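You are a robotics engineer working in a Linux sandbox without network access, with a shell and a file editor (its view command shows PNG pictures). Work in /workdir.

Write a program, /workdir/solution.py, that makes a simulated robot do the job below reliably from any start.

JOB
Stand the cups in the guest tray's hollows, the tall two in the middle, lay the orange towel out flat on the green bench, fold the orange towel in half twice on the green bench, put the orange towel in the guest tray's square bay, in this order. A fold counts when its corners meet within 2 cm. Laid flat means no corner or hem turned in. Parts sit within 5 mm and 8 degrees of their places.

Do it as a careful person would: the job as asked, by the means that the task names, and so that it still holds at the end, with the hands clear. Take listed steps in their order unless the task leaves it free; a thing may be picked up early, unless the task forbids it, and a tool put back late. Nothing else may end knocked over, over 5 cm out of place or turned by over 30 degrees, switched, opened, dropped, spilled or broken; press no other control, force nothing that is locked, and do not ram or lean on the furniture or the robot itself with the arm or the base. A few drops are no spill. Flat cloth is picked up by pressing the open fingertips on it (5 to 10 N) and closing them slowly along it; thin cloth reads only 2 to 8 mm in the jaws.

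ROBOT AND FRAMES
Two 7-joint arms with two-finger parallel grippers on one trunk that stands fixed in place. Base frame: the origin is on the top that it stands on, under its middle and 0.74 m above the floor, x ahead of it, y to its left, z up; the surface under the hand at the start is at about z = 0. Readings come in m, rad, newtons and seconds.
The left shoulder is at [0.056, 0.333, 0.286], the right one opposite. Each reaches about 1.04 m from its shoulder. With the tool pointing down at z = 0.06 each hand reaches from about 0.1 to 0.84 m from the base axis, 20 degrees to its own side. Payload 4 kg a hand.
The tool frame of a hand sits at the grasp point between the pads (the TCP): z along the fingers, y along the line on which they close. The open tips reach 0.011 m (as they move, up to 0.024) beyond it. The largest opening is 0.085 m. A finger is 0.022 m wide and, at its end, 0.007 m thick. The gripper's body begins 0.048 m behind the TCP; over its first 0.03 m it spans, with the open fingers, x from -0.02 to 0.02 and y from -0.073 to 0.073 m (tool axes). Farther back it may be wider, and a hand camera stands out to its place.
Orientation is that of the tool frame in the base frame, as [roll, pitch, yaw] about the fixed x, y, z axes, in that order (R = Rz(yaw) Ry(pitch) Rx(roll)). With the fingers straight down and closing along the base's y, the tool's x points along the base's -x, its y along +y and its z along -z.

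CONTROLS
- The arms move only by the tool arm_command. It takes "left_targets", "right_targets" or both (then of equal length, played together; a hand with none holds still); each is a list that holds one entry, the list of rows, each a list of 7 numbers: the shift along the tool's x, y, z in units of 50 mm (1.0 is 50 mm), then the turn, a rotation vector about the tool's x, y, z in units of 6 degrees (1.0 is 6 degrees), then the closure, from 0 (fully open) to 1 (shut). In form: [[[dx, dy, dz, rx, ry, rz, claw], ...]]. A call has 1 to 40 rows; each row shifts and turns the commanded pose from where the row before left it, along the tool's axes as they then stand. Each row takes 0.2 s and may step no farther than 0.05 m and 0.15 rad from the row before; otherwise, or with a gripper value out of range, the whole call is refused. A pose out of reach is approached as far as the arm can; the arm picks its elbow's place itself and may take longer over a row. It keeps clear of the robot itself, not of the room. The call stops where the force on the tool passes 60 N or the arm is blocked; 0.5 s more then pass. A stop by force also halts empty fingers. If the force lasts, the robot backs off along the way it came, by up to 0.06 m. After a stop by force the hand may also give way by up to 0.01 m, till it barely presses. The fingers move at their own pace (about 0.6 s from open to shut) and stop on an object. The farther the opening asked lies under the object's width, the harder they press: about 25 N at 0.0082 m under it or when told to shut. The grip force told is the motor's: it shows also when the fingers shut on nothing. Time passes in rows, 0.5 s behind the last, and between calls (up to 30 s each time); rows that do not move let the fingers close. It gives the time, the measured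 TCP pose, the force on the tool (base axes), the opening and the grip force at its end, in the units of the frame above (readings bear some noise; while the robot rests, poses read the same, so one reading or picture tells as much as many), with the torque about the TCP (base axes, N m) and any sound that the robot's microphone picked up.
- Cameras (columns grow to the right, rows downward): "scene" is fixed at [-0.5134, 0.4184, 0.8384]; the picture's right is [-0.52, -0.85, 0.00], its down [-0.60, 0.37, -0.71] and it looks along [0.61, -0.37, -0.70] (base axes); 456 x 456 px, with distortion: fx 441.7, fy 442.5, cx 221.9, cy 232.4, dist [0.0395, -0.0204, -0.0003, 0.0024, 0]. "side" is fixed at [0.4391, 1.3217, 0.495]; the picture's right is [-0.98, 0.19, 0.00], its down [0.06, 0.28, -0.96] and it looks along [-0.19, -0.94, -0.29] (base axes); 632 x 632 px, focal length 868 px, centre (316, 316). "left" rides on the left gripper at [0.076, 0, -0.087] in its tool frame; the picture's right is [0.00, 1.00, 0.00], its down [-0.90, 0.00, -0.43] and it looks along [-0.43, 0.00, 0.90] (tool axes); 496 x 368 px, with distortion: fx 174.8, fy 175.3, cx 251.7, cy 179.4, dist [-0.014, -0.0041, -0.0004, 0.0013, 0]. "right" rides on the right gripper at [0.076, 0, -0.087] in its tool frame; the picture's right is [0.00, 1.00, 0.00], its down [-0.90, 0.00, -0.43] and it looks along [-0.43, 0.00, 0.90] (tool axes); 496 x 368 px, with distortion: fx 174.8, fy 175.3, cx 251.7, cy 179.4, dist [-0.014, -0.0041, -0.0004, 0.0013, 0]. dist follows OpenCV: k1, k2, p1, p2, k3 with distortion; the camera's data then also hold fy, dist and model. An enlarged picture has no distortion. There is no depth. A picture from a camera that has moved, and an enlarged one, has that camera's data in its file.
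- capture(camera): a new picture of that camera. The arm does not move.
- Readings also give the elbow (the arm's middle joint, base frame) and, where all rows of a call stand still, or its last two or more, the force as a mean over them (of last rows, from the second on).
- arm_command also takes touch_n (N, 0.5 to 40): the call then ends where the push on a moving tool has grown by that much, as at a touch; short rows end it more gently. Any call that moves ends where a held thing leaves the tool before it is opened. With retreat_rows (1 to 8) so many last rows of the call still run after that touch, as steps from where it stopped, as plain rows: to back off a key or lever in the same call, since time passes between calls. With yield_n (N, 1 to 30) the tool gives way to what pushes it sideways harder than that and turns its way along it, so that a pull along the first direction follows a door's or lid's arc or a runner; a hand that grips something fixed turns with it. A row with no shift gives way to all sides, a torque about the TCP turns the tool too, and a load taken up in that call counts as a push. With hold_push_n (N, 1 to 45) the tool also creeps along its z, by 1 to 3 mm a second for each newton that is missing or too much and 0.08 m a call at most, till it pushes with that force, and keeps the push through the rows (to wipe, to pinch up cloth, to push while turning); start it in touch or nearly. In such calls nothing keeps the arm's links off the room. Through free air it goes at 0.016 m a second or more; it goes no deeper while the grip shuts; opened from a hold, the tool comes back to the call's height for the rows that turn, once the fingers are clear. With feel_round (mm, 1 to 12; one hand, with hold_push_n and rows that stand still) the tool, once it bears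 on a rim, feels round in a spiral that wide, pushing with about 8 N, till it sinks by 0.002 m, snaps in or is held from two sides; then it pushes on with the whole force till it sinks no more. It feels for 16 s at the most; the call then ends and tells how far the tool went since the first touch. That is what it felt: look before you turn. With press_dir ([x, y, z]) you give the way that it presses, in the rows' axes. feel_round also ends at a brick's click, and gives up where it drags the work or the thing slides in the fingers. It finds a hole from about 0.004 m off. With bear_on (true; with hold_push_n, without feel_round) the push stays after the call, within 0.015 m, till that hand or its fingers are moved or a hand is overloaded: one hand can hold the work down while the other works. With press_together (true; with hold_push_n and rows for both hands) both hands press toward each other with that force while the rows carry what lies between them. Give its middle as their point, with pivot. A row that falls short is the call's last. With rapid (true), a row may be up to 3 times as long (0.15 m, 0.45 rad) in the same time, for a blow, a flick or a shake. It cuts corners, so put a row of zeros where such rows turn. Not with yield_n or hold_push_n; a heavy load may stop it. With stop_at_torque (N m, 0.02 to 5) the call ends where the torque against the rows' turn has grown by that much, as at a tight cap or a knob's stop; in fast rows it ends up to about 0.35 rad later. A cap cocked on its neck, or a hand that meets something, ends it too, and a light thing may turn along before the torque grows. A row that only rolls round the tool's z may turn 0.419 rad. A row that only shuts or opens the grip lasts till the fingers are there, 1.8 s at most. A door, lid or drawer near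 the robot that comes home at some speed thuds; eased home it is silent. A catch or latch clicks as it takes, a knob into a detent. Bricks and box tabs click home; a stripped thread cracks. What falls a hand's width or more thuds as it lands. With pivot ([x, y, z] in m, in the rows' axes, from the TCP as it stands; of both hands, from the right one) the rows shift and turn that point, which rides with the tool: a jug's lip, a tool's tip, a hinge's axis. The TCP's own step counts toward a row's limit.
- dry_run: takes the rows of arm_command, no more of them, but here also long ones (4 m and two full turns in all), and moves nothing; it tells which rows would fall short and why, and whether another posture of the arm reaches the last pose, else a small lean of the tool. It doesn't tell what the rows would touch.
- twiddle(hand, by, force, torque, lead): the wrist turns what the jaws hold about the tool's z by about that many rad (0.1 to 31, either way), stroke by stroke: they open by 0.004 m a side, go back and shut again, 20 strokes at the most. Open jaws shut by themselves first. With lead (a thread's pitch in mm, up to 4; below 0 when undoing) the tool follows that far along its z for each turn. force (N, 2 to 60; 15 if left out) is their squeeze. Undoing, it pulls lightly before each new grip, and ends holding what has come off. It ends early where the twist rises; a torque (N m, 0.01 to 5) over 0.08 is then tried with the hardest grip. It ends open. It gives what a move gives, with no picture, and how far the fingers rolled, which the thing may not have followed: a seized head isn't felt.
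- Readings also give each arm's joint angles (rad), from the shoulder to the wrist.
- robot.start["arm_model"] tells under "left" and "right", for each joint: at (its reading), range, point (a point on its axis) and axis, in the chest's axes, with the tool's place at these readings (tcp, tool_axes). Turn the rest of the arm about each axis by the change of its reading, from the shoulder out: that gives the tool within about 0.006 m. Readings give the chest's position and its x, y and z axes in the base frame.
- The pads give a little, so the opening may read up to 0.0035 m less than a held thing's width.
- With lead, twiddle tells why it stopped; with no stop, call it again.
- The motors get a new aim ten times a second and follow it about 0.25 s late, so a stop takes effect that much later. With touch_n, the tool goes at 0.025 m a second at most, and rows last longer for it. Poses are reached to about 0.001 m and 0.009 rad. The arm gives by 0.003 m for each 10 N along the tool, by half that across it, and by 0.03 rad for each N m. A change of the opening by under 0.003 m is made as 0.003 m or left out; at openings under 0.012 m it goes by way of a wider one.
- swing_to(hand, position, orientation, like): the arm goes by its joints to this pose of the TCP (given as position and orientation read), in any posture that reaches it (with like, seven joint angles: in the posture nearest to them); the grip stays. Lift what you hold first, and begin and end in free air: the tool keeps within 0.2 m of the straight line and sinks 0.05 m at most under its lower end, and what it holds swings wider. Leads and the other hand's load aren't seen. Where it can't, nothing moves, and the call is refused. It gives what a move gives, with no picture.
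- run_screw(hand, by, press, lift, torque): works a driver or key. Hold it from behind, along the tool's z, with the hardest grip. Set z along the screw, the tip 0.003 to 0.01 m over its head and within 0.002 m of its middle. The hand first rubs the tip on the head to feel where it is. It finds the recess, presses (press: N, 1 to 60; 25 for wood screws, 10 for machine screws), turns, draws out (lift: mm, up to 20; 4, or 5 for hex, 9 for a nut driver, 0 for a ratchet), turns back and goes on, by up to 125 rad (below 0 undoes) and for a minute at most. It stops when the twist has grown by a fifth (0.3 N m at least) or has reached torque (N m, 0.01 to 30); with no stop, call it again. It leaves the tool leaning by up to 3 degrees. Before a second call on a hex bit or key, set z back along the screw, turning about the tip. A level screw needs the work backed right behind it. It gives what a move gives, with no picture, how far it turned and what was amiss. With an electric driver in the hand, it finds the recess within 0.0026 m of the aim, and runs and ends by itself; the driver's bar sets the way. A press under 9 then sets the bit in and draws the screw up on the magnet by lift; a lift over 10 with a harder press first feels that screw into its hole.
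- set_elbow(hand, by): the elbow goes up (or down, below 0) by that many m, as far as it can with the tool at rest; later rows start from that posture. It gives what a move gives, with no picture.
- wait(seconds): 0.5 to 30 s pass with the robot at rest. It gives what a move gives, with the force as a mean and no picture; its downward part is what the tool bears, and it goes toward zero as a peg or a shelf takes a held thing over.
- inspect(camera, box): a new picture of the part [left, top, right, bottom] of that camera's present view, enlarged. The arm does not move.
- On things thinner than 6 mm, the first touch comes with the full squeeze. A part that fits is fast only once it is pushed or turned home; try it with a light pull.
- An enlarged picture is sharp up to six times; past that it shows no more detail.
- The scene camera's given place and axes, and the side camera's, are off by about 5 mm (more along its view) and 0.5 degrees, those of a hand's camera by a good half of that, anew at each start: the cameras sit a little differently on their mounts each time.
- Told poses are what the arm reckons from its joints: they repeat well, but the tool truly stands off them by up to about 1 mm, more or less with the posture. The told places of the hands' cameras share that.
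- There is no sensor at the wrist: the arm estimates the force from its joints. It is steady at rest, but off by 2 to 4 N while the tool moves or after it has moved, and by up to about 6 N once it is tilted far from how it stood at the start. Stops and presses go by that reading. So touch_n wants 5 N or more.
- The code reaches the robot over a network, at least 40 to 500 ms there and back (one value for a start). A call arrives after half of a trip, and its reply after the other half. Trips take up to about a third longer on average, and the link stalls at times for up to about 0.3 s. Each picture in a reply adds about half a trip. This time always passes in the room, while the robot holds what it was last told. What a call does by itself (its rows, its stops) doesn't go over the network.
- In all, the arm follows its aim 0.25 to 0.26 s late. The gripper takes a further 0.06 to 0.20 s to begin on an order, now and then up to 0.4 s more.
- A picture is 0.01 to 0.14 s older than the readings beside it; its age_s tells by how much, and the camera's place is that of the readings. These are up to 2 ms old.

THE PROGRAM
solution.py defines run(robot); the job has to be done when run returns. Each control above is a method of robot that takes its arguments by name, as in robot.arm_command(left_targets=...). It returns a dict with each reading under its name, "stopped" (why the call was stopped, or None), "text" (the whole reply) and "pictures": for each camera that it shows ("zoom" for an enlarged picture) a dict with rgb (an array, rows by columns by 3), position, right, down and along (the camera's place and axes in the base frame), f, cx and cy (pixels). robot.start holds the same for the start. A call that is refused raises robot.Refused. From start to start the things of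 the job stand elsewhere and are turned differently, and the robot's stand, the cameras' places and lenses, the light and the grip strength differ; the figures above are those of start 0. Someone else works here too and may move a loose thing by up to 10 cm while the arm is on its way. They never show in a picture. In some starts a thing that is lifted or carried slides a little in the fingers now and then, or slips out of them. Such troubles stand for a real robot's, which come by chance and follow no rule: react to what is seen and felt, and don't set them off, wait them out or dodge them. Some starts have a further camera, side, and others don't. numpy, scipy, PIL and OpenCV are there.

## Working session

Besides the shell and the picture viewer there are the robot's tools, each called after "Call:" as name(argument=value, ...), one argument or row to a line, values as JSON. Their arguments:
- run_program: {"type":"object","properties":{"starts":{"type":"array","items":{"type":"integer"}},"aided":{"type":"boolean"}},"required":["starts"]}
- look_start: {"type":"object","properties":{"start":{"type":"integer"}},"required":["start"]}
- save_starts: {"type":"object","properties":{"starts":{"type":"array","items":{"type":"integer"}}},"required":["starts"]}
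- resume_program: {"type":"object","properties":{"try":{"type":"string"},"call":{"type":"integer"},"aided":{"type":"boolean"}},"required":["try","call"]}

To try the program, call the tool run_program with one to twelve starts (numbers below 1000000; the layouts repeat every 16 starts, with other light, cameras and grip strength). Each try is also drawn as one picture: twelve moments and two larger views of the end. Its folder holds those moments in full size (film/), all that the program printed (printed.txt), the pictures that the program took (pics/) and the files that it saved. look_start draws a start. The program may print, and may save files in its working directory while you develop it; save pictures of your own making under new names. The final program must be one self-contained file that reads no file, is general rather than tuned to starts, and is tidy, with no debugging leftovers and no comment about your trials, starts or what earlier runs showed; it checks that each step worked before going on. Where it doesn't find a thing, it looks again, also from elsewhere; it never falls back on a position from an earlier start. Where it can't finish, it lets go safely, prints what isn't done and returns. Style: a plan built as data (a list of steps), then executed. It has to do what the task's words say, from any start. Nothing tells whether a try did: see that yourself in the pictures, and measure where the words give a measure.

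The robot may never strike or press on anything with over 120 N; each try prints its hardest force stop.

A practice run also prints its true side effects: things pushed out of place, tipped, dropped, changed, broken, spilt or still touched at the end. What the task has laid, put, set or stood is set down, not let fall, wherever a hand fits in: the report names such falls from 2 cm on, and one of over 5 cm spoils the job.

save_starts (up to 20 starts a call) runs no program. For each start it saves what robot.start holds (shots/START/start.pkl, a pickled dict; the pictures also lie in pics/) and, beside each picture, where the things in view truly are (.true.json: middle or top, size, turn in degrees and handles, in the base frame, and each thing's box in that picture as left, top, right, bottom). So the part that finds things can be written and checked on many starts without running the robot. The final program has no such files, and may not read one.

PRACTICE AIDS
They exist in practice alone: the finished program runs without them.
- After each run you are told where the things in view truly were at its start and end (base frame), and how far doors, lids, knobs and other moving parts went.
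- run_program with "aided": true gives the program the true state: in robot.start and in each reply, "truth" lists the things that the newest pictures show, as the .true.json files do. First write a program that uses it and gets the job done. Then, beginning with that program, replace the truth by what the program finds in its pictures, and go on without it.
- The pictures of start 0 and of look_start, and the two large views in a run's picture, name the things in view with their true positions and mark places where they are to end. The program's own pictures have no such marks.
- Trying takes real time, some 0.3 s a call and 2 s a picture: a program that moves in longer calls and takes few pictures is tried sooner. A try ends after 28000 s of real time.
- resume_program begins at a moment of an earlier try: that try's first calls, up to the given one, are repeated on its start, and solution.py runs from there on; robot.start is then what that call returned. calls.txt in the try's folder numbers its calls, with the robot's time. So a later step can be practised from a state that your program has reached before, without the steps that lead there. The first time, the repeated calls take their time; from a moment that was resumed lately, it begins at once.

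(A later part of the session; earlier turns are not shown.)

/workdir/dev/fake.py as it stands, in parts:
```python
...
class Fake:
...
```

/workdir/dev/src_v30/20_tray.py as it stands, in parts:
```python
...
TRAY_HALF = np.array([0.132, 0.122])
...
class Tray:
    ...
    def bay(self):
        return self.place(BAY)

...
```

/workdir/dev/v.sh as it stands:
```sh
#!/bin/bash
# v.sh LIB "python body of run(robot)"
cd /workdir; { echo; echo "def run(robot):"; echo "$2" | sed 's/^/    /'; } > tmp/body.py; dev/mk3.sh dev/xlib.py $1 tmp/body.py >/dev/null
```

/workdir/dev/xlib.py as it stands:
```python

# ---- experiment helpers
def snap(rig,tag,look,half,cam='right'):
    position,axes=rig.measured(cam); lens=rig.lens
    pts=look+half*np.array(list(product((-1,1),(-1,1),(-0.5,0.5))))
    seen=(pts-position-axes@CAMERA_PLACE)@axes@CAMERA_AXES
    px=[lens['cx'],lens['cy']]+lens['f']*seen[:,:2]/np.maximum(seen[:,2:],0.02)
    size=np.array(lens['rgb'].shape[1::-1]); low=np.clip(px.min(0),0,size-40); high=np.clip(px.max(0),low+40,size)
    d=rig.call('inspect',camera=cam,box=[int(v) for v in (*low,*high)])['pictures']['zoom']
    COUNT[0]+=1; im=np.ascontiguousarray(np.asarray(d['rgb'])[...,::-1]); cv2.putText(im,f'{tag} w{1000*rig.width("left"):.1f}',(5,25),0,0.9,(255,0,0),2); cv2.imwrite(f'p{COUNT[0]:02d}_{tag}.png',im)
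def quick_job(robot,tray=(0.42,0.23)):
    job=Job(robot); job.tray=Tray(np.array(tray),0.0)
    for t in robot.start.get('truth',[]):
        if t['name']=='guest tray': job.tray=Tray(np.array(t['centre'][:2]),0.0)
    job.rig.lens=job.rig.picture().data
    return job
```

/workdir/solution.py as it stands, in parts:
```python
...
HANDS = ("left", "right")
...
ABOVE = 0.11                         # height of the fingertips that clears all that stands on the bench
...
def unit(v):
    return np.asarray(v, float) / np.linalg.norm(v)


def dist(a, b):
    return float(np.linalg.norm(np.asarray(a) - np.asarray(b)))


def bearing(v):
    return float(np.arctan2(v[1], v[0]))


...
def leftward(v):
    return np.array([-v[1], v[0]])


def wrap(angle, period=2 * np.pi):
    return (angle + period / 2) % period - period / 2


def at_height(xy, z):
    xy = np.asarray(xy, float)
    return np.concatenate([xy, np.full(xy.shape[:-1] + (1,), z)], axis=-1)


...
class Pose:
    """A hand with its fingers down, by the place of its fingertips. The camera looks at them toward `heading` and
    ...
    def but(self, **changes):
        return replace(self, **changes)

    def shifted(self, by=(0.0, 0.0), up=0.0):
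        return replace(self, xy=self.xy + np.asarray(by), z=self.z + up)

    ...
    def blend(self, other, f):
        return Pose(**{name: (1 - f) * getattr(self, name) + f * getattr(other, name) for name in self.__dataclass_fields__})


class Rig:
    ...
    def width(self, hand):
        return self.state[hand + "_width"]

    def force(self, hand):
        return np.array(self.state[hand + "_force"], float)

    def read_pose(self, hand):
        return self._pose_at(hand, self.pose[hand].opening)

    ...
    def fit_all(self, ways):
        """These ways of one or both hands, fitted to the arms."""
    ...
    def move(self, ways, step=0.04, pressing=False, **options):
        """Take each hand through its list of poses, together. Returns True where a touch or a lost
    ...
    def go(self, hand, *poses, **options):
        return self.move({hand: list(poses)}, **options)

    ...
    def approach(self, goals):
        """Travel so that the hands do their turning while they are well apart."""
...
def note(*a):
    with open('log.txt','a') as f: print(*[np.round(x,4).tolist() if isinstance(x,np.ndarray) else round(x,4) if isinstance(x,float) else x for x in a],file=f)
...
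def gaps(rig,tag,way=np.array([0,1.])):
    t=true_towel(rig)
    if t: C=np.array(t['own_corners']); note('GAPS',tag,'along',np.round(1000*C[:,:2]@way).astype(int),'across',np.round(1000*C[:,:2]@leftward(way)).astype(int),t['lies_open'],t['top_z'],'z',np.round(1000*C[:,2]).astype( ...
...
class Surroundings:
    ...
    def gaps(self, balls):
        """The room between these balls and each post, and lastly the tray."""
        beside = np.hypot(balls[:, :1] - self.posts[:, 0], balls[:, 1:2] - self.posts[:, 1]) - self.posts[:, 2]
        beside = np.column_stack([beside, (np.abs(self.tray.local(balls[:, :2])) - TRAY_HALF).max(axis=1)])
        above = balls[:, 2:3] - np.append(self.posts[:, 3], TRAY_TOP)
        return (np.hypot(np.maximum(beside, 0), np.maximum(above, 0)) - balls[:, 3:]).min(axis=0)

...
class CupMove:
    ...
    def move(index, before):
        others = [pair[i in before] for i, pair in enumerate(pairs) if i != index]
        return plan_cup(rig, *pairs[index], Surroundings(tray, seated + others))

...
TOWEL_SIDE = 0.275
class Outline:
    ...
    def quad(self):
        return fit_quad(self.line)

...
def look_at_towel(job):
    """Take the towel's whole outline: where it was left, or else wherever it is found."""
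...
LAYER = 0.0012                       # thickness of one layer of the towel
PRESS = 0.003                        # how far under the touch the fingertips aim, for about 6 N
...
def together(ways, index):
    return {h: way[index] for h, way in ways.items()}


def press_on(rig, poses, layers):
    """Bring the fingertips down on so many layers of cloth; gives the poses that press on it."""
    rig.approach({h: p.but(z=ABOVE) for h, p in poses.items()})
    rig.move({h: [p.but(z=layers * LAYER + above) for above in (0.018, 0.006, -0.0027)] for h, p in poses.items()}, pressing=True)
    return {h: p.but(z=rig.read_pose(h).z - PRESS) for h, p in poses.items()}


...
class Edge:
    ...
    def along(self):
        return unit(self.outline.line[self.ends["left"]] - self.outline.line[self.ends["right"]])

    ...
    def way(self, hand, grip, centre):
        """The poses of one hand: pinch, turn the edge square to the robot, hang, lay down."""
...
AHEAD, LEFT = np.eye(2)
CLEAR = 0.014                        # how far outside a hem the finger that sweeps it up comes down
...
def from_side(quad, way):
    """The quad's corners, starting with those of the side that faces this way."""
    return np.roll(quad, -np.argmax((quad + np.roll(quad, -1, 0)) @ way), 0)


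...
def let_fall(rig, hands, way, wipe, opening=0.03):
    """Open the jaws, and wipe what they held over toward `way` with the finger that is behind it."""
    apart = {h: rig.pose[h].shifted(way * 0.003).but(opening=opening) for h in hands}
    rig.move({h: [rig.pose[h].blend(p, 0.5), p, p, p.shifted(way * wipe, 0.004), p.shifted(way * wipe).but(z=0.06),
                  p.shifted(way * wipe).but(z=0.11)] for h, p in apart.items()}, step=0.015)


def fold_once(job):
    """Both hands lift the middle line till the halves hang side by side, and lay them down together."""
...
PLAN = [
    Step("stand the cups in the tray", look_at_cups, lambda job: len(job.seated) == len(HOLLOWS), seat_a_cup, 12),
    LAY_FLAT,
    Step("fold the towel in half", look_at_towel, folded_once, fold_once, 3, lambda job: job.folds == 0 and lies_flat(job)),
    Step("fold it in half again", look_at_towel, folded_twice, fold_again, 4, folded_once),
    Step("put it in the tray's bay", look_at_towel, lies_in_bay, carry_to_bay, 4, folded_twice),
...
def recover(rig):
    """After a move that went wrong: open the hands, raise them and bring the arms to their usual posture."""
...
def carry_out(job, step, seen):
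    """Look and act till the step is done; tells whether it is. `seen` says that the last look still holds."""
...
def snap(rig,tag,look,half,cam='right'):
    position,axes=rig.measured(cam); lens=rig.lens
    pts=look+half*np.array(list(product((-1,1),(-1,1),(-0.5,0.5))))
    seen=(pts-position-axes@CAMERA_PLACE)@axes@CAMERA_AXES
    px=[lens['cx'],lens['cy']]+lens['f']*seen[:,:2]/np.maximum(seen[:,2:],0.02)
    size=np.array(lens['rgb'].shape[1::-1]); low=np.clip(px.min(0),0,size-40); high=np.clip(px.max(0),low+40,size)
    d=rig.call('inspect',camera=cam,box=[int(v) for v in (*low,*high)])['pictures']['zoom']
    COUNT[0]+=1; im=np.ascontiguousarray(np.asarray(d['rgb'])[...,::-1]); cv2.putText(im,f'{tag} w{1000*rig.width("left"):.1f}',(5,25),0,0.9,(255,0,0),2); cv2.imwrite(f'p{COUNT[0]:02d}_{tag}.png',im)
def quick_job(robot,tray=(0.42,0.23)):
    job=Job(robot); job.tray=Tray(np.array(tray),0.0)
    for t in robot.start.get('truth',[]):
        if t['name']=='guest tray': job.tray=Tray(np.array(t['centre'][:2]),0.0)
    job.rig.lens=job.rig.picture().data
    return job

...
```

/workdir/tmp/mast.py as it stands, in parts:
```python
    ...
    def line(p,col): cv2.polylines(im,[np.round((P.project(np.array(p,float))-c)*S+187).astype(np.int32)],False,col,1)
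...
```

View /workdir/tmp/m.png

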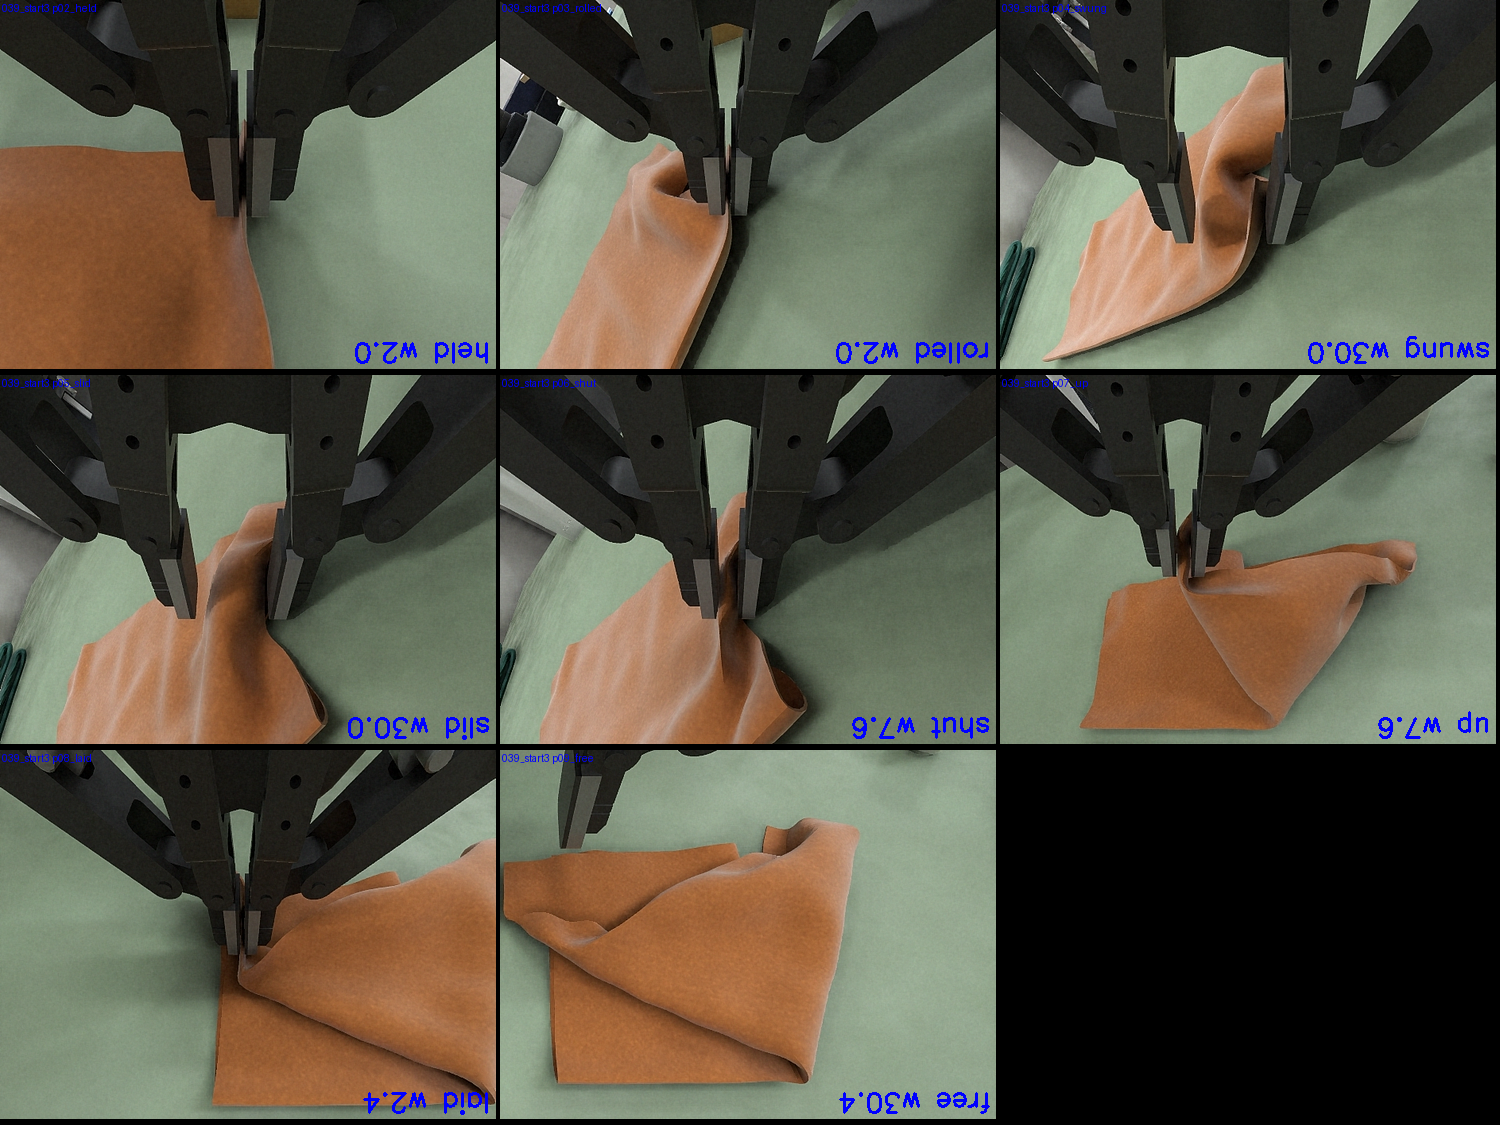

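```bash
cd /workdir && cat dev/x3.py | head -40; for k in 5 7 11; do echo == $k; awk '/GAPS 1/{f=1} f' runs/029_start$k/log.txt | grep -E "^(GAPS|VAR|HELD)" | head -14; done; awk '/GAPS 1/{f=1} f' runs/029_start7/log.txt | grep -B6 -E "^HELD" | cut -c1-260 | head -40
```

```text
K=int(os.getcwd().split('start')[-1])
TRIALS=[('36',0.036,PRESS,1.0),('36r',0.036,PRESS,3.0),('50r',0.05,PRESS,3.5),('66r',0.066,PRESS,4.0),('24r',0.024,PRESS,2.3),('50light',0.05,0.001,3.5)]
def run(robot):
    job=quick_job(robot); rig=job.rig; recover(rig)
    LAY=replace(LAY_FLAT,tries=6)
    if not carry_out(job,LAY,False): return
    note('DONE')
    if not carry_out(job,replace(PLAN[2],tries=1),True) and job.folds!=1: return
    note('DONE')
    for i,(hand,share) in enumerate((('left',0.5),('right',0.5),('left',0.25),('right',0.25),('left',0.75),('right',0.75))):
        name,bite,depth,roll=TRIALS[(i+K)%6]
        try:
            if i and i%2==0: look_at_towel(job)
            a,b,c,d=from_side(job.towel.quad,LEFT*SIDE[hand]); inward=leftward(unit(b-a))
            if (b-a)@AHEAD*job.laid.onward<0: a,b=b,a
            point=a+share*(b-a); opening=bite+CLEAR
            grip=Pose(point+inward*(bite-opening/2),0.0,bearing(inward)+np.pi/2,opening,roll=-0.002/opening)
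            grip=rig.fit_all({hand:[grip]})[hand][0]
            pinch(rig,{hand:grip},{hand:inward},2,depth,roll=roll); w=rig.width(hand)
            note('VAR',name,hand[0],share,round(1000*w,1))
            up=rig.pose[hand].shifted(inward*0.02).but(z=0.055); rig.go(hand,up,step=0.015); gaps(rig,'x')
            snap(rig,name+hand[0],at_height(up.xy,0.05),0.045,hand)
            down=up.shifted(-inward*0.02).but(z=0.003,roll=0.0); rig.go(hand,down,step=0.012)
            smooth_out(rig,{hand:opening},{hand:inward},2)
            s=down.shifted(inward*0.005); rig.go(hand,s.but(z=0.05),s.but(z=0.05),s.but(z=0.005),s.shifted(-inward*(bite+0.01)).but(z=0.005),s.shifted(-inward*(bite+0.01)).but(z=0.06),step=0.015)
        except Trouble as t: note('TROUBLE',t); recover(rig)
    look_at_towel(job)
== 5
GAPS 1 along [59, -215, -212, 58] across [-481, -480, -483, -483] 0.49 0.016 z [1, 1, 3, 6]
HELD [0.0032]
VAR 50light l 0.5 3.2
GAPS x along [14, -213, -210, 20] across [-463, -481, -483, -471] 0.41 0.082 z [69, 1, 2, 70]
HELD [0.0]
VAR 36 r 0.5 0.0
GAPS x along [107, -162, -157, 107] across [-467, -484, -487, -483] 0.48 0.018 z [1, 1, 3, 1]
GAPS 1 along [107, -162, -157, 107] across [-467, -484, -487, -483] 0.48 0.018 z [1, 1, 3, 1]
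HELD [0.0021]
VAR 36r l 0.25 2.1
GAPS x along [85, -162, -158, 50] across [-477, -484, -487, -484] 0.45 0.06 z [14, 1, 3, 39]
HELD [0.0017]
VAR 50r r 0.25 1.7
GAPS x along [118, -129, -90, 123] across [-476, -500, -497, -481] 0.46 0.071 z [1, 1, 70, 14]
== 7
GAPS 1 along [58, -210, -217, 59] across [-370, -372, -383, -376] 0.5 0.015 z [4, 4, 3, 2]
HELD [0.0032]
VAR 36r l 0.5 3.2
GAPS x along [31, -204, -211, 37] across [-387, -372, -382, -404] 0.43 0.078 z [72, 4, 3, 53]
HELD [0.0]
VAR 50r r 0.5 0.0
GAPS x along [102, -165, -175, 97] across [-372, -377, -388, -376] 0.5 0.017 z [3, 5, 3, 1]
GAPS 1 along [102, -164, -176, 97] across [-372, -376, -387, -376] 0.5 0.017 z [2, 5, 3, 1]
HELD [0.0]
VAR 66r l 0.25 0.0
GAPS x along [51, -172, -183, 50] across [-372, -377, -388, -379] 0.45 0.029 z [21, 5, 3, 13]
HELD [0.0]
VAR 24r r 0.25 0.0
GAPS x along [112, -135, -151, 110] across [-362, -375, -390, -362] 0.47 0.026 z [3, 5, 4, 3]
== 11
GAPS 1 along [113, -164, -168, 108] across [-479, -482, -489, -487] 0.5 0.015 z [1, 1, 6, 2]
HELD [0.0032]
VAR 50light l 0.5 3.2
GAPS x along [74, -161, -165, 74] across [-460, -483, -489, -468] 0.41 0.078 z [59, 1, 6, 68]
HELD [0.0]
VAR 36 r 0.5 0.0
GAPS x along [153, -112, -115, 157] across [-479, -487, -494, -484] 0.49 0.018 z [1, 1, 6, 1]
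GAPS 1 along [153, -112, -115, 157] across [-479, -487, -494, -484] 0.49 0.018 z [1, 1, 6, 1]
HELD [0.0]
VAR 36r l 0.25 0.0
GAPS x along [129, -115, -117, 129] across [-476, -488, -495, -478] 0.46 0.027 z [5, 1, 5, 6]
HELD [0.0012]
VAR 50r r 0.25 1.2
GAPS x along [173, -75, -53, 170] across [-473, -497, -507, -467] 0.46 0.059 z [8, 1, 45, 1]
GAPS 1 along [58, -210, -217, 59] across [-370, -372, -383, -376] 0.5 0.015 z [4, 4, 3, 2]
SIZE [139, 279, 140, 278] [4, 9, 1, 2]
DONE
  t 183.0 arm | l [0.4372,0.048,0.1318] F[-0.6,0.6,0.2] w0.05 g0.1 ez0.63 q[0.3,0.6,-0.5,1.7,0.3,0.9,2.2] | r [0.38,-0.4792,0.2319] F[1.9,-1.0,-1.6] w0.0852 g0.0 ez0.70 q[-0.6,0.2,-0.2,1.9,0.1,1.0,2.0]  
  t 184.6 arm | l [0.437,0.0471,0.0218] F[-1.9,0.6,2.1] w0.05 g0.2 ez0.58 q[0.4,0.8,-0.4,1.8,0.4,0.6,2.1] | r [0.3799,-0.4792,0.2319] F[1.9,-0.8,-1.4] w0.0852 g0.1 ez0.70 q[-0.6,0.2,-0.2,1.9,0.1,1.0,2.0]  
  t 187.5 arm | l [0.4379,0.025,0.0454] F[-0.7,0.2,-1.7] w0.0032 g33.1 ez0.59 q[0.3,0.8,-0.4,1.8,0.4,0.6,2.2] | r [0.3799,-0.4792,0.2319] F[2.1,-0.9,-1.5] w0.0852 g0.0 ez0.70 q[-0.6,0.2,-0.2,1.9,0.1,1.0,2.0]  
HELD [0.0032]
--
TOWEL released [[0.374, 0.072, 0.004], [0.372, -0.194, 0.004], [0.383, -0.202, 0.003], [0.386, 0.072, 0.001]] 0.48 0.017
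  t 196.8 arm | l [0.437,0.0626,0.0839] F[0.2,1.3,-1.3] w0.0 g26.9 ez0.62 q[0.4,0.7,-0.4,1.8,0.3,0.8,2.2] | r [0.3799,-0.4792,0.2319] F[2.0,-0.8,-1.4] w0.0852 g0.1 ez0.70 q[-0.6,0.2,-0.2,1.9,0.1,1.0,2.0]  
  t 201.0 arm | l [0.378,0.4797,0.2313] F[0.8,-0.1,-0.9] w0.0848 g0.0 ez0.70 q[-0.7,0.2,-0.3,1.9,0.1,1.0,2.8] | r [0.3805,-0.4795,0.2311] F[-0.3,-1.7,-2.8] w0.0852 g0.0 ez0.70 q[-0.4,0.2,-0.0,1.9,0.0,1.0,0.5]  
  t 204.4 arm | l [0.3783,0.4794,0.231] F[0.7,0.0,-0.9] w0.0848 g0.1 ez0.70 q[-0.7,0.2,-0.3,1.9,0.1,1.0,2.8] | r [0.4405,-0.2032,0.1278] F[1.7,-1.2,-2.8] w0.0632 g0.0 ez0.66 q[0.2,0.5,-0.1,1.9,0.0,0.8,-0.3]  
  t 206.0 arm | l [0.3784,0.4794,0.2311] F[0.9,0.1,-1.1] w0.0848 g0.0 ez0.70 q[-0.7,0.2,-0.3,1.9,0.1,1.0,2.8] | r [0.4413,-0.2039,0.0188] F[2.2,-1.3,3.5] w0.0636 g0.8 ez0.61 q[0.2,0.7,-0.1,2.0,0.1,0.4,-0.3]  
  t 209.3 arm | l [0.3784,0.4793,0.2311] F[0.8,0.0,-0.9] w0.0848 g0.1 ez0.70 q[-0.7,0.2,-0.3,1.9,0.1,1.0,2.8] | r [0.4401,-0.1739,0.0455] F[0.9,-1.8,-1.0] w0.0 g26.4 ez0.63 q[0.2,0.6,-0.2,2.0,0.0,0.5,-0.3]  
HELD [0.0]
--
TOWEL fold1 [[0.372, 0.102, 0.002], [0.376, -0.164, 0.005], [0.387, -0.176, 0.003], [0.376, 0.097, 0.001]] 0.5 0.017
GAPS 1 along [102, -164, -176, 97] across [-372, -376, -387, -376] 0.5 0.017 z [2, 5, 3, 1]
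SIZE [140, 264, 139, 280] [1, 11, 2, 12]
  t 229.6 arm | l [0.4083,0.0628,0.1218] F[1.4,0.8,-1.1] w0.082 g0.0 ez0.64 q[0.3,0.6,-0.4,1.8,0.3,0.8,2.1] | r [0.3814,-0.48,0.2309] F[0.0,-1.3,-1.8] w0.0852 g0.0 ez0.70 q[-0.4,0.2,0.0,1.9,-0.0,1.0,0.5]  
  t 231.6 arm | l [0.4096,0.0622,0.0166] F[-0.3,2.0,9.2] w0.0812 g0.1 ez0.59 q[0.4,0.8,-0.3,1.9,0.4,0.5,1.9] | r [0.3814,-0.48,0.2309] F[0.0,-1.2,-1.9] w0.0852 g0.1 ez0.70 q[-0.4,0.2,0.0,1.9,-0.0,1.0,0.5]  
  t 235.5 arm | l [0.4147,0.0248,0.0489] F[0.4,1.2,-1.3] w0.0 g26.5 ez0.60 q[0.4,0.7,-0.4,1.8,0.4,0.6,2.0] | r [0.3814,-0.48,0.2309] F[0.0,-1.3,-1.8] w0.0852 g0.1 ez0.70 q[-0.4,0.2,0.0,1.9,-0.0,1.0,0.5] stopped in row 16 (left hand): the held thing left the to
HELD [0.0]
--
TOWEL released [[0.364, 0.11, 0.002], [0.379, -0.154, 0.006], [0.392, -0.165, 0.004], [0.365, 0.103, 0.001]] 0.49 0.02
  t 245.9 arm | l [0.4038,0.0922,0.0838] F[0.1,1.4,-1.0] w0.0 g26.2 ez0.63 q[0.3,0.6,-0.4,1.9,0.4,0.7,2.0] | r [0.3814,-0.48,0.2309] F[-0.1,-1.3,-2.1] w0.0852 g0.0 ez0.70 q[-0.4,0.2,0.0,1.9,-0.0,1.0,0.5]  
  t 249.5 arm | l [0.3796,0.4796,0.2318] F[0.1,0.3,-1.1] w0.0852 g0.0 ez0.70 q[-0.7,0.2,-0.3,1.9,0.1,1.0,2.8] | r [0.3804,-0.4796,0.2305] F[0.2,-0.1,-1.5] w0.0852 g0.2 ez0.70 q[-0.4,0.2,0.0,1.9,-0.0,1.0,0.5]  
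  t 252.6 arm | l [0.3796,0.4797,0.2318] F[-0.1,0.3,-1.1] w0.0852 g0.0 ez0.70 q[-0.7,0.2,-0.3,1.9,0.1,1.0,2.8] | r [0.4127,-0.1759,0.1319] F[1.5,0.6,-1.9] w0.038 g0.0 ez0.67 q[0.3,0.4,-0.2,2.0,0.0,0.7,-0.4]  
  t 254.2 arm | l [0.3796,0.4796,0.2319] F[-0.1,0.4,-1.0] w0.0852 g0.1 ez0.70 q[-0.7,0.2,-0.3,1.9,0.1,1.0,2.8] | r [0.4125,-0.1759,0.0237] F[1.3,0.2,3.4] w0.0384 g0.4 ez0.62 q[0.3,0.7,-0.1,2.1,0.1,0.4,-0.4]  
  t 256.7 arm | l [0.3797,0.4796,0.2318] F[-0.1,0.4,-1.1] w0.0852 g0.1 ez0.70 q[-0.7,0.2,-0.3,1.9,0.1,1.0,2.8] | r [0.4118,-0.1592,0.047] F[1.4,-1.0,-2.4] w0.0 g25.3 ez0.63 q[0.2,0.6,-0.2,2.1,0.0,0.4,-0.3]  
HELD [0.0]
--
TOWEL fold1 [[0.362, 0.112, 0.003], [0.374, -0.134, 0.006], [0.39, -0.149, 0.004], [0.362, 0.11, 0.003]] 0.47 0.026
GAPS 1 along [112, -134, -149, 110] across [-362, -374, -390, -362] 0.47 0.026 z [3, 6, 4, 3]
SIZE [139, 269, 140, 243] [3, 14, 3, 3]
  t 276.3 arm | l [0.4641,0.0862,0.1278] F[-0.2,0.2,-0.3] w0.0632 g0.1 ez0.62 q[0.2,0.6,-0.5,1.7,0.4,0.9,2.4] | r [0.3802,-0.4795,0.231] F[1.2,-1.1,-1.5] w0.0852 g0.1 ez0.70 q[-0.4,0.2,0.0,1.9,-0.0,1.0,0.5]  
  t 278.4 arm | l [0.4659,0.0872,0.0195] F[0.8,1.6,5.2] w0.068 g2.5 ez0.57 q[0.2,0.8,-0.4,1.8,0.5,0.6,2.3] | r [0.3801,-0.4796,0.231] F[1.2,-1.2,-1.5] w0.0852 g0.1 ez0.70 q[-0.4,0.2,0.0,1.9,-0.0,1.0,0.5]  
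  t 281.8 arm | l [0.4619,0.0568,0.0481] F[-1.8,1.3,-0.7] w0.0028 g33.0 ez0.58 q[0.2,0.8,-0.5,1.7,0.4,0.7,2.3] | r [0.3802,-0.4795,0.2309] F[1.1,-1.1,-1.5] w0.0852 g0.0 ez0.70 q[-0.4,0.2,0.0,1.9,-0.0,1.0,0.5]  
HELD [0.0028]
--
```

```bash
cd /workdir && cat src/20_tray.py | head -60; cat > dev/x8.py <<'E'

def own(rig,tag,z=None,half=0.05,hand='left'):
    p=rig.pose[hand]; snap(rig,tag,at_height(p.xy,p.z+0.005 if z is None else z),half,hand)
def flat_job(robot):
    job=quick_job(robot); job.towel_left=(job.work,0.2); look_at_towel(job); return job
def to_fold1(robot):
    job=quick_job(robot); recover(job.rig)
    if carry_out(job,replace(PLAN[1],tries=6),False) or job.towel.area>0.07:
        fold_once(job); look_at_towel(job)
        if job.folds==1: return job
def wide_pinches(rig,grips,layers,closing=0.0045,extra=0.0):
    ways={}
    for h,start in press_on(rig,grips,layers).items():
        start=start.shifted(up=-extra)
        shut=start.but(opening=0.0); ways[h]=[start.blend(shut,f) for f in np.linspace(0,1,round(start.opening/closing)+1)]+[shut,shut.shifted(up=PRESS),shut.shifted(up=2*PRESS)]
    rig.move(ways); note('HELD',[rig.width(h) for h in grips])
def mid2(job,wide=0.068,inset=0.02,bias=0.0,lean=0.15,low=0.016,wipe=0.05,way=LEFT,snaps=True,gape=0.03,closing=0.0045,at=0.05):
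    rig=job.rig; a,b,c,d=from_side(job.towel.quad,-AHEAD)
    ends=[(a+b)/2,(c+d)/2]; line=unit(ends[1]-ends[0]); along=unit(a-b+d-c); along*=np.sign(along@way); line=leftward(along)*np.sign(leftward(along)@line)
    middle=(ends[0]+ends[1])/2+bias*along; half=abs((ends[1]-ends[0])@line)/2-inset; top=TOWEL_SIDE/2-wide/2
    path=((0.2,top+0.024),(0.17,top-0.004),(0.12,top-0.018),(0.06,0.45*top),(0.02,low+0.008),(0,low))
    crease=job.work+at*way; ways=None
    for hands in (HANDS,HANDS[::-1]):
        W={}
        for h,s in zip(hands,(-1,1)):
            grip=Pose(middle+s*half*line,0.0,bearing(-s*line),wide,-lean)
            last=Pose(crease+s*half*AHEAD,0.0,grip.heading-bearing(line),0.0,-lean)
            laying=[last.shifted(-way*run).but(z=z) for run,z in path]
            W[h]=[grip,grip.but(opening=0.0).blend(laying[0],0.2).but(z=0.07)]+laying+[laying[-1].shifted(wipe*way)]
        try: ways=rig.fit_all({h:W[h] for h in HANDS}); break
        except Trouble: pass
    wide_pinches(rig,together(ways,0),2,closing)
    rig.move({h:p[1:-1] for h,p in ways.items()},step=0.02)
    let_fall(rig,ways,way,wipe,gape)
    job.folds=2; job.towel_left=job.work,0.14
def tidy(job,iron=0.015,push=0.04,floor=0.0,depth=PRESS,wide=0.085,snaps=True,clear=0.012,tag=''):
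    rig,h=job.rig,'left'; a,b,c,d=from_side(job.towel.quad,-LEFT); way=LEFT; middle=job.towel.quad.mean(0)
    hem=np.array([middle[0],job.towel.line[np.abs(job.towel.line[:,0]-middle[0])<0.06,1].min()])
    grip=rig.fit_all({h:[Pose(hem+0.055*way,0.0,np.pi/2,wide)]})[h][0]
    if iron:
        p=press_on(rig,{h:grip},4+floor/LAYER)[h].shifted(up=0.001); q=p.shifted(-iron*way)
        rig.go(h,p,q,q.shifted(up=0.004),q.shifted(up=0.03),step=0.005); gaps(rig,'ironed'+tag)
    else: rig.approach({h:grip.but(z=ABOVE)})
    start=grip.but(xy=hem-way*(iron+0.011+clear))
    if floor: start=start.but(xy=np.array([start.xy[0],max(start.xy[1],job.tray.bay[1]-0.11+0.014)]))
    rig.go(h,start.but(z=floor+0.035)); t0=rig.force(h),np.array(rig.state[h+'_torque'])
    rig.go(h,*[start.but(z=floor+z) for z in (0.015,0.005,-0.0022)],pressing=True); r=rig.read_pose(h); note('TOUCH',r.z,r.roll,rig.force(h)-t0[0],np.array(rig.state[h+'_torque'])-t0[1]); snaps and snap(rig,'before',at_height(hem,floor),0.07,h)
    p=start.but(z=r.z-depth); q=p.but(xy=hem+way*(push-0.011-iron))
    rig.go(h,p,p.blend(q,0.6),step=0.004,pressing=True); gaps(rig,'half'+tag)
    rig.go(h,q,step=0.004,pressing=True); gaps(rig,'jogged'+tag); snaps and snap(rig,'jogged',at_height(q.xy+0.011*way,floor),0.07,h)
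    rig.go(h,q.shifted(-0.004*way,depth),q.shifted(-0.008*way,0.012),q.shifted(-0.008*way,0.08),step=0.012)
def by_pin(tip,z,heading,opening,roll,inward):
    return Pose(tip-inward*opening/2*np.cos(roll),z-opening/2*abs(np.sin(roll)),heading,opening,0.0,roll)
def carry5(job,bite=0.04,step=0.0025,tilt=0.0,short=0.008,snaps=True,lift=0.05):
    rig,h=job.rig,'left'; a,b,c,d=from_side(job.towel.quad,LEFT); inward=leftward(unit(b-a)); wide=bite+CLEAR; roll=-step/(wide+0.007); H=bearing(inward)+np.pi/2
    tip=(a+b)/2+bite*inward; grip=by_pin(tip,0.0,H,wide,roll,inward); size=dist(a+b,c+d)/2
    end=Pose(job.tray.bay+LEFT*(size/2-bite-short+0.006),0.0,H+wrap(-np.pi/2-bearing(inward)),0.0,roll=-tilt); rim=end.xy[1]-(job.tray.centre[1]-TRAY_HALF[1])
    path=[Pose(tip+0.02*LEFT,0.02,H,0.0,roll=-tilt/2),end.shifted(-LEFT*(rim+0.045)).but(z=lift),end.shifted(-LEFT*(rim-0.03)).but(z=lift),end.shifted(-LEFT*0.04).but(z=0.034),end.but(z=0.018)]
    fits=[(cost+(np.cos(w[0].heading)>0.7),w) for cost,w in rig.fits(h,[grip]+path)]; way=min(fits,key=lambda f:f[0])[1]
    start=press_on(rig,{h:way[0]},4-step/2/LAYER)[h]; z=start.z+wide/2*abs(roll); note('TOUCH',start.z+PRESS,rig.force(h))
    P=[by_pin(tip,z,start.heading,o,start.roll,inward) for o in np.linspace(wide,0,round(wide/0.004)+1)]
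    rig.go(h,*P,P[-1],P[-1].shifted(up=PRESS)); note('HELD',[rig.width(h)]); gaps(rig,'pinched'); snaps and own(rig,'pinched',half=0.06)
    rig.go(h,*way[1:3],step=0.015); gaps(rig,'lifted'); note('HELD',[rig.width(h)])
    rig.go(h,*way[3:],step=0.015); gaps(rig,'laid')
    let_fall(rig,[h],LEFT,bite,0.026); job.towel_left=job.tray.bay,0.14
E
dev/v.sh dev/x8.py "job=to_fold1(robot)
if not job: return
note('VAR',KK%2,KK//2%2)
mid2(job); look_at_towel(job)
tidy(job,iron=0.015*(KK%2),push=0.04+0.015*(KK%2)); look_at_towel(job)
carry5(job,tilt=0.5*(KK//2%2)); look_at_towel(job)
tidy(job,iron=0.01*(KK%2),push=0.012+0.01*(KK%2),floor=BAY_FLOOR,depth=0.0007,clear=0.006,tag='B'); look_at_towel(job); things(job.rig,'end')"
cat > dev/fk6.py <<'E'
import sys,os,glob; sys.path[:0]=['/workdir','/workdir/dev']; os.chdir('/workdir/tmp')
import solution as S,fake,numpy as np
open('log.txt','w').close()
S.snap=lambda *a,**k:None
V=lambda t:sorted(glob.glob(f'/workdir/runs/030_start10/v*_{t}.pkl'))
job=S.quick_job(fake.Fake(10,V('fold1')[:1]+V('fold2')[:1]*2+V('bay')[:1]*3)); job.folds=1; job.towel_left=job.work,0.18
S.look_at_towel(job); S.mid2(job); S.look_at_towel(job); S.tidy(job); S.look_at_towel(job); S.carry5(job,tilt=0.5); S.look_at_towel(job); S.tidy(job,floor=S.BAY_FLOOR); S.tidy(job,iron=0,floor=S.BAY_FLOOR)
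print(''.join(l[:160]+'\n' if len(l)>160 else l for l in open('log.txt') if not l.startswith(('TOWEL','GAPS')))[-3000:])
E
python3 dev/fk6.py
```

```text
# ---------------------------------------------------------------- seeing the tray

TRAY_HALF = np.array([0.132, 0.122])
TRAY_SIDES = np.array([[1.0, 0], [0, 1], [-1, 0], [0, -1]])
TRAY_TOP, HOLLOW_FLOOR, BAY_FLOOR = 0.018, 0.01, 0.006
BAY, BAY_HALF = np.array([0.032, 0.0]), np.array([0.09, 0.11])
HOLLOWS = ((-0.094, -0.027, 0.0175), (-0.094, 0.027, 0.0175), (-0.094, -0.088, 0.0225), (-0.094, 0.088, 0.0225))  # x, y, radius


@dataclass(frozen=True)
class Tray:
    """The tray, by its middle and the direction from its hollows to its bay."""
    centre: np.ndarray
    yaw: float

    @property
    def axes(self):
        return np.array([toward(self.yaw), leftward(toward(self.yaw))])

    @property
    def bay(self):
        return self.place(BAY)

    def place(self, local):
        return self.centre + np.asarray(local) @ self.axes

    def local(self, xy):
        return (xy - self.centre) @ self.axes.T

    def covers(self, xy, margin):
        return np.all(np.abs(self.local(xy)) < TRAY_HALF + margin, axis=-1)

    def in_bay(self, xy, margin):
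        return np.all(np.abs(self.local(xy) - BAY) < BAY_HALF + margin, axis=-1)

    def floor(self, xy):
        """The height at which a cup would stand at this place."""
        if min(dist(self.local(xy), hollow[:2]) for hollow in HOLLOWS) < 0.006:
            return HOLLOW_FLOOR
        return BAY_FLOOR if self.in_bay(xy, -0.01) else TRAY_TOP if self.covers(xy, 0.0) else 0.0


def spot_tray(picture, centre):
    """The wooden rectangle of the tray's size on the green bench, roughly; or None."""
    view = TopView(picture, centre, 0.48, TRAY_TOP, 0.004)
    wood = view.seen & (view.red > 0.2) & (view.red < 0.46) & (view.yellow > 0.1)
    offsets, best = view.cell * (np.stack(np.indices((101, 101)), axis=-1) - 50), (0.55, None)
    for yaw in np.radians(range(0, 180, 3)):
        covers = Tray(np.zeros(2), yaw).covers
        rim, round_it = covers(offsets, 0) & ~covers(offsets, -0.016), covers(offsets, 0.02) & ~covers(offsets, 0.004)
        score = cv2.filter2D(np.float32(wood), -1, np.float32(rim / rim.sum() - round_it / round_it.sum()), borderType=cv2.BORDER_CONSTANT)
        if score.max() > best[0]:
            best = score.max(), Tray(view.grid.reshape(-1, 2)[score.argmax()], yaw)
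    return best[1]


def tray_border(picture, tray, search):
    """Where wood meets bench near the tray's sides in an enlarged picture, as rows of column, row, height and side."""
    rows, out = [], np.arange(-search - 0.004, search + 0.004, 0.0004)Traceback (most recent call last):
  File "/workdir/dev/fk6.py", line 7, in <module>
    S.look_at_towel(job); S.mid2(job); S.look_at_towel(job); S.tidy(job); S.look_at_towel(job); S.carry5(job,tilt=0.5); S.look_at_towel(job); S.tidy(job,floor=S.BAY_FLOOR); S.tidy(job,iron=0,floor=S.BAY_FLOOR)
                          ~~~~~~^^^^^
  File "/workdir/solution.py", line 1681, in mid2
    wide_pinches(rig,together(ways,0),2,closing)
                     ~~~~~~~~^^^^^^^^
  File "/workdir/solution.py", line 1167, in together
    return {h: way[index] for h, way in ways.items()}
                                        ^^^^^^^^^^
AttributeError: 'NoneType' object has no attribute 'items'
```

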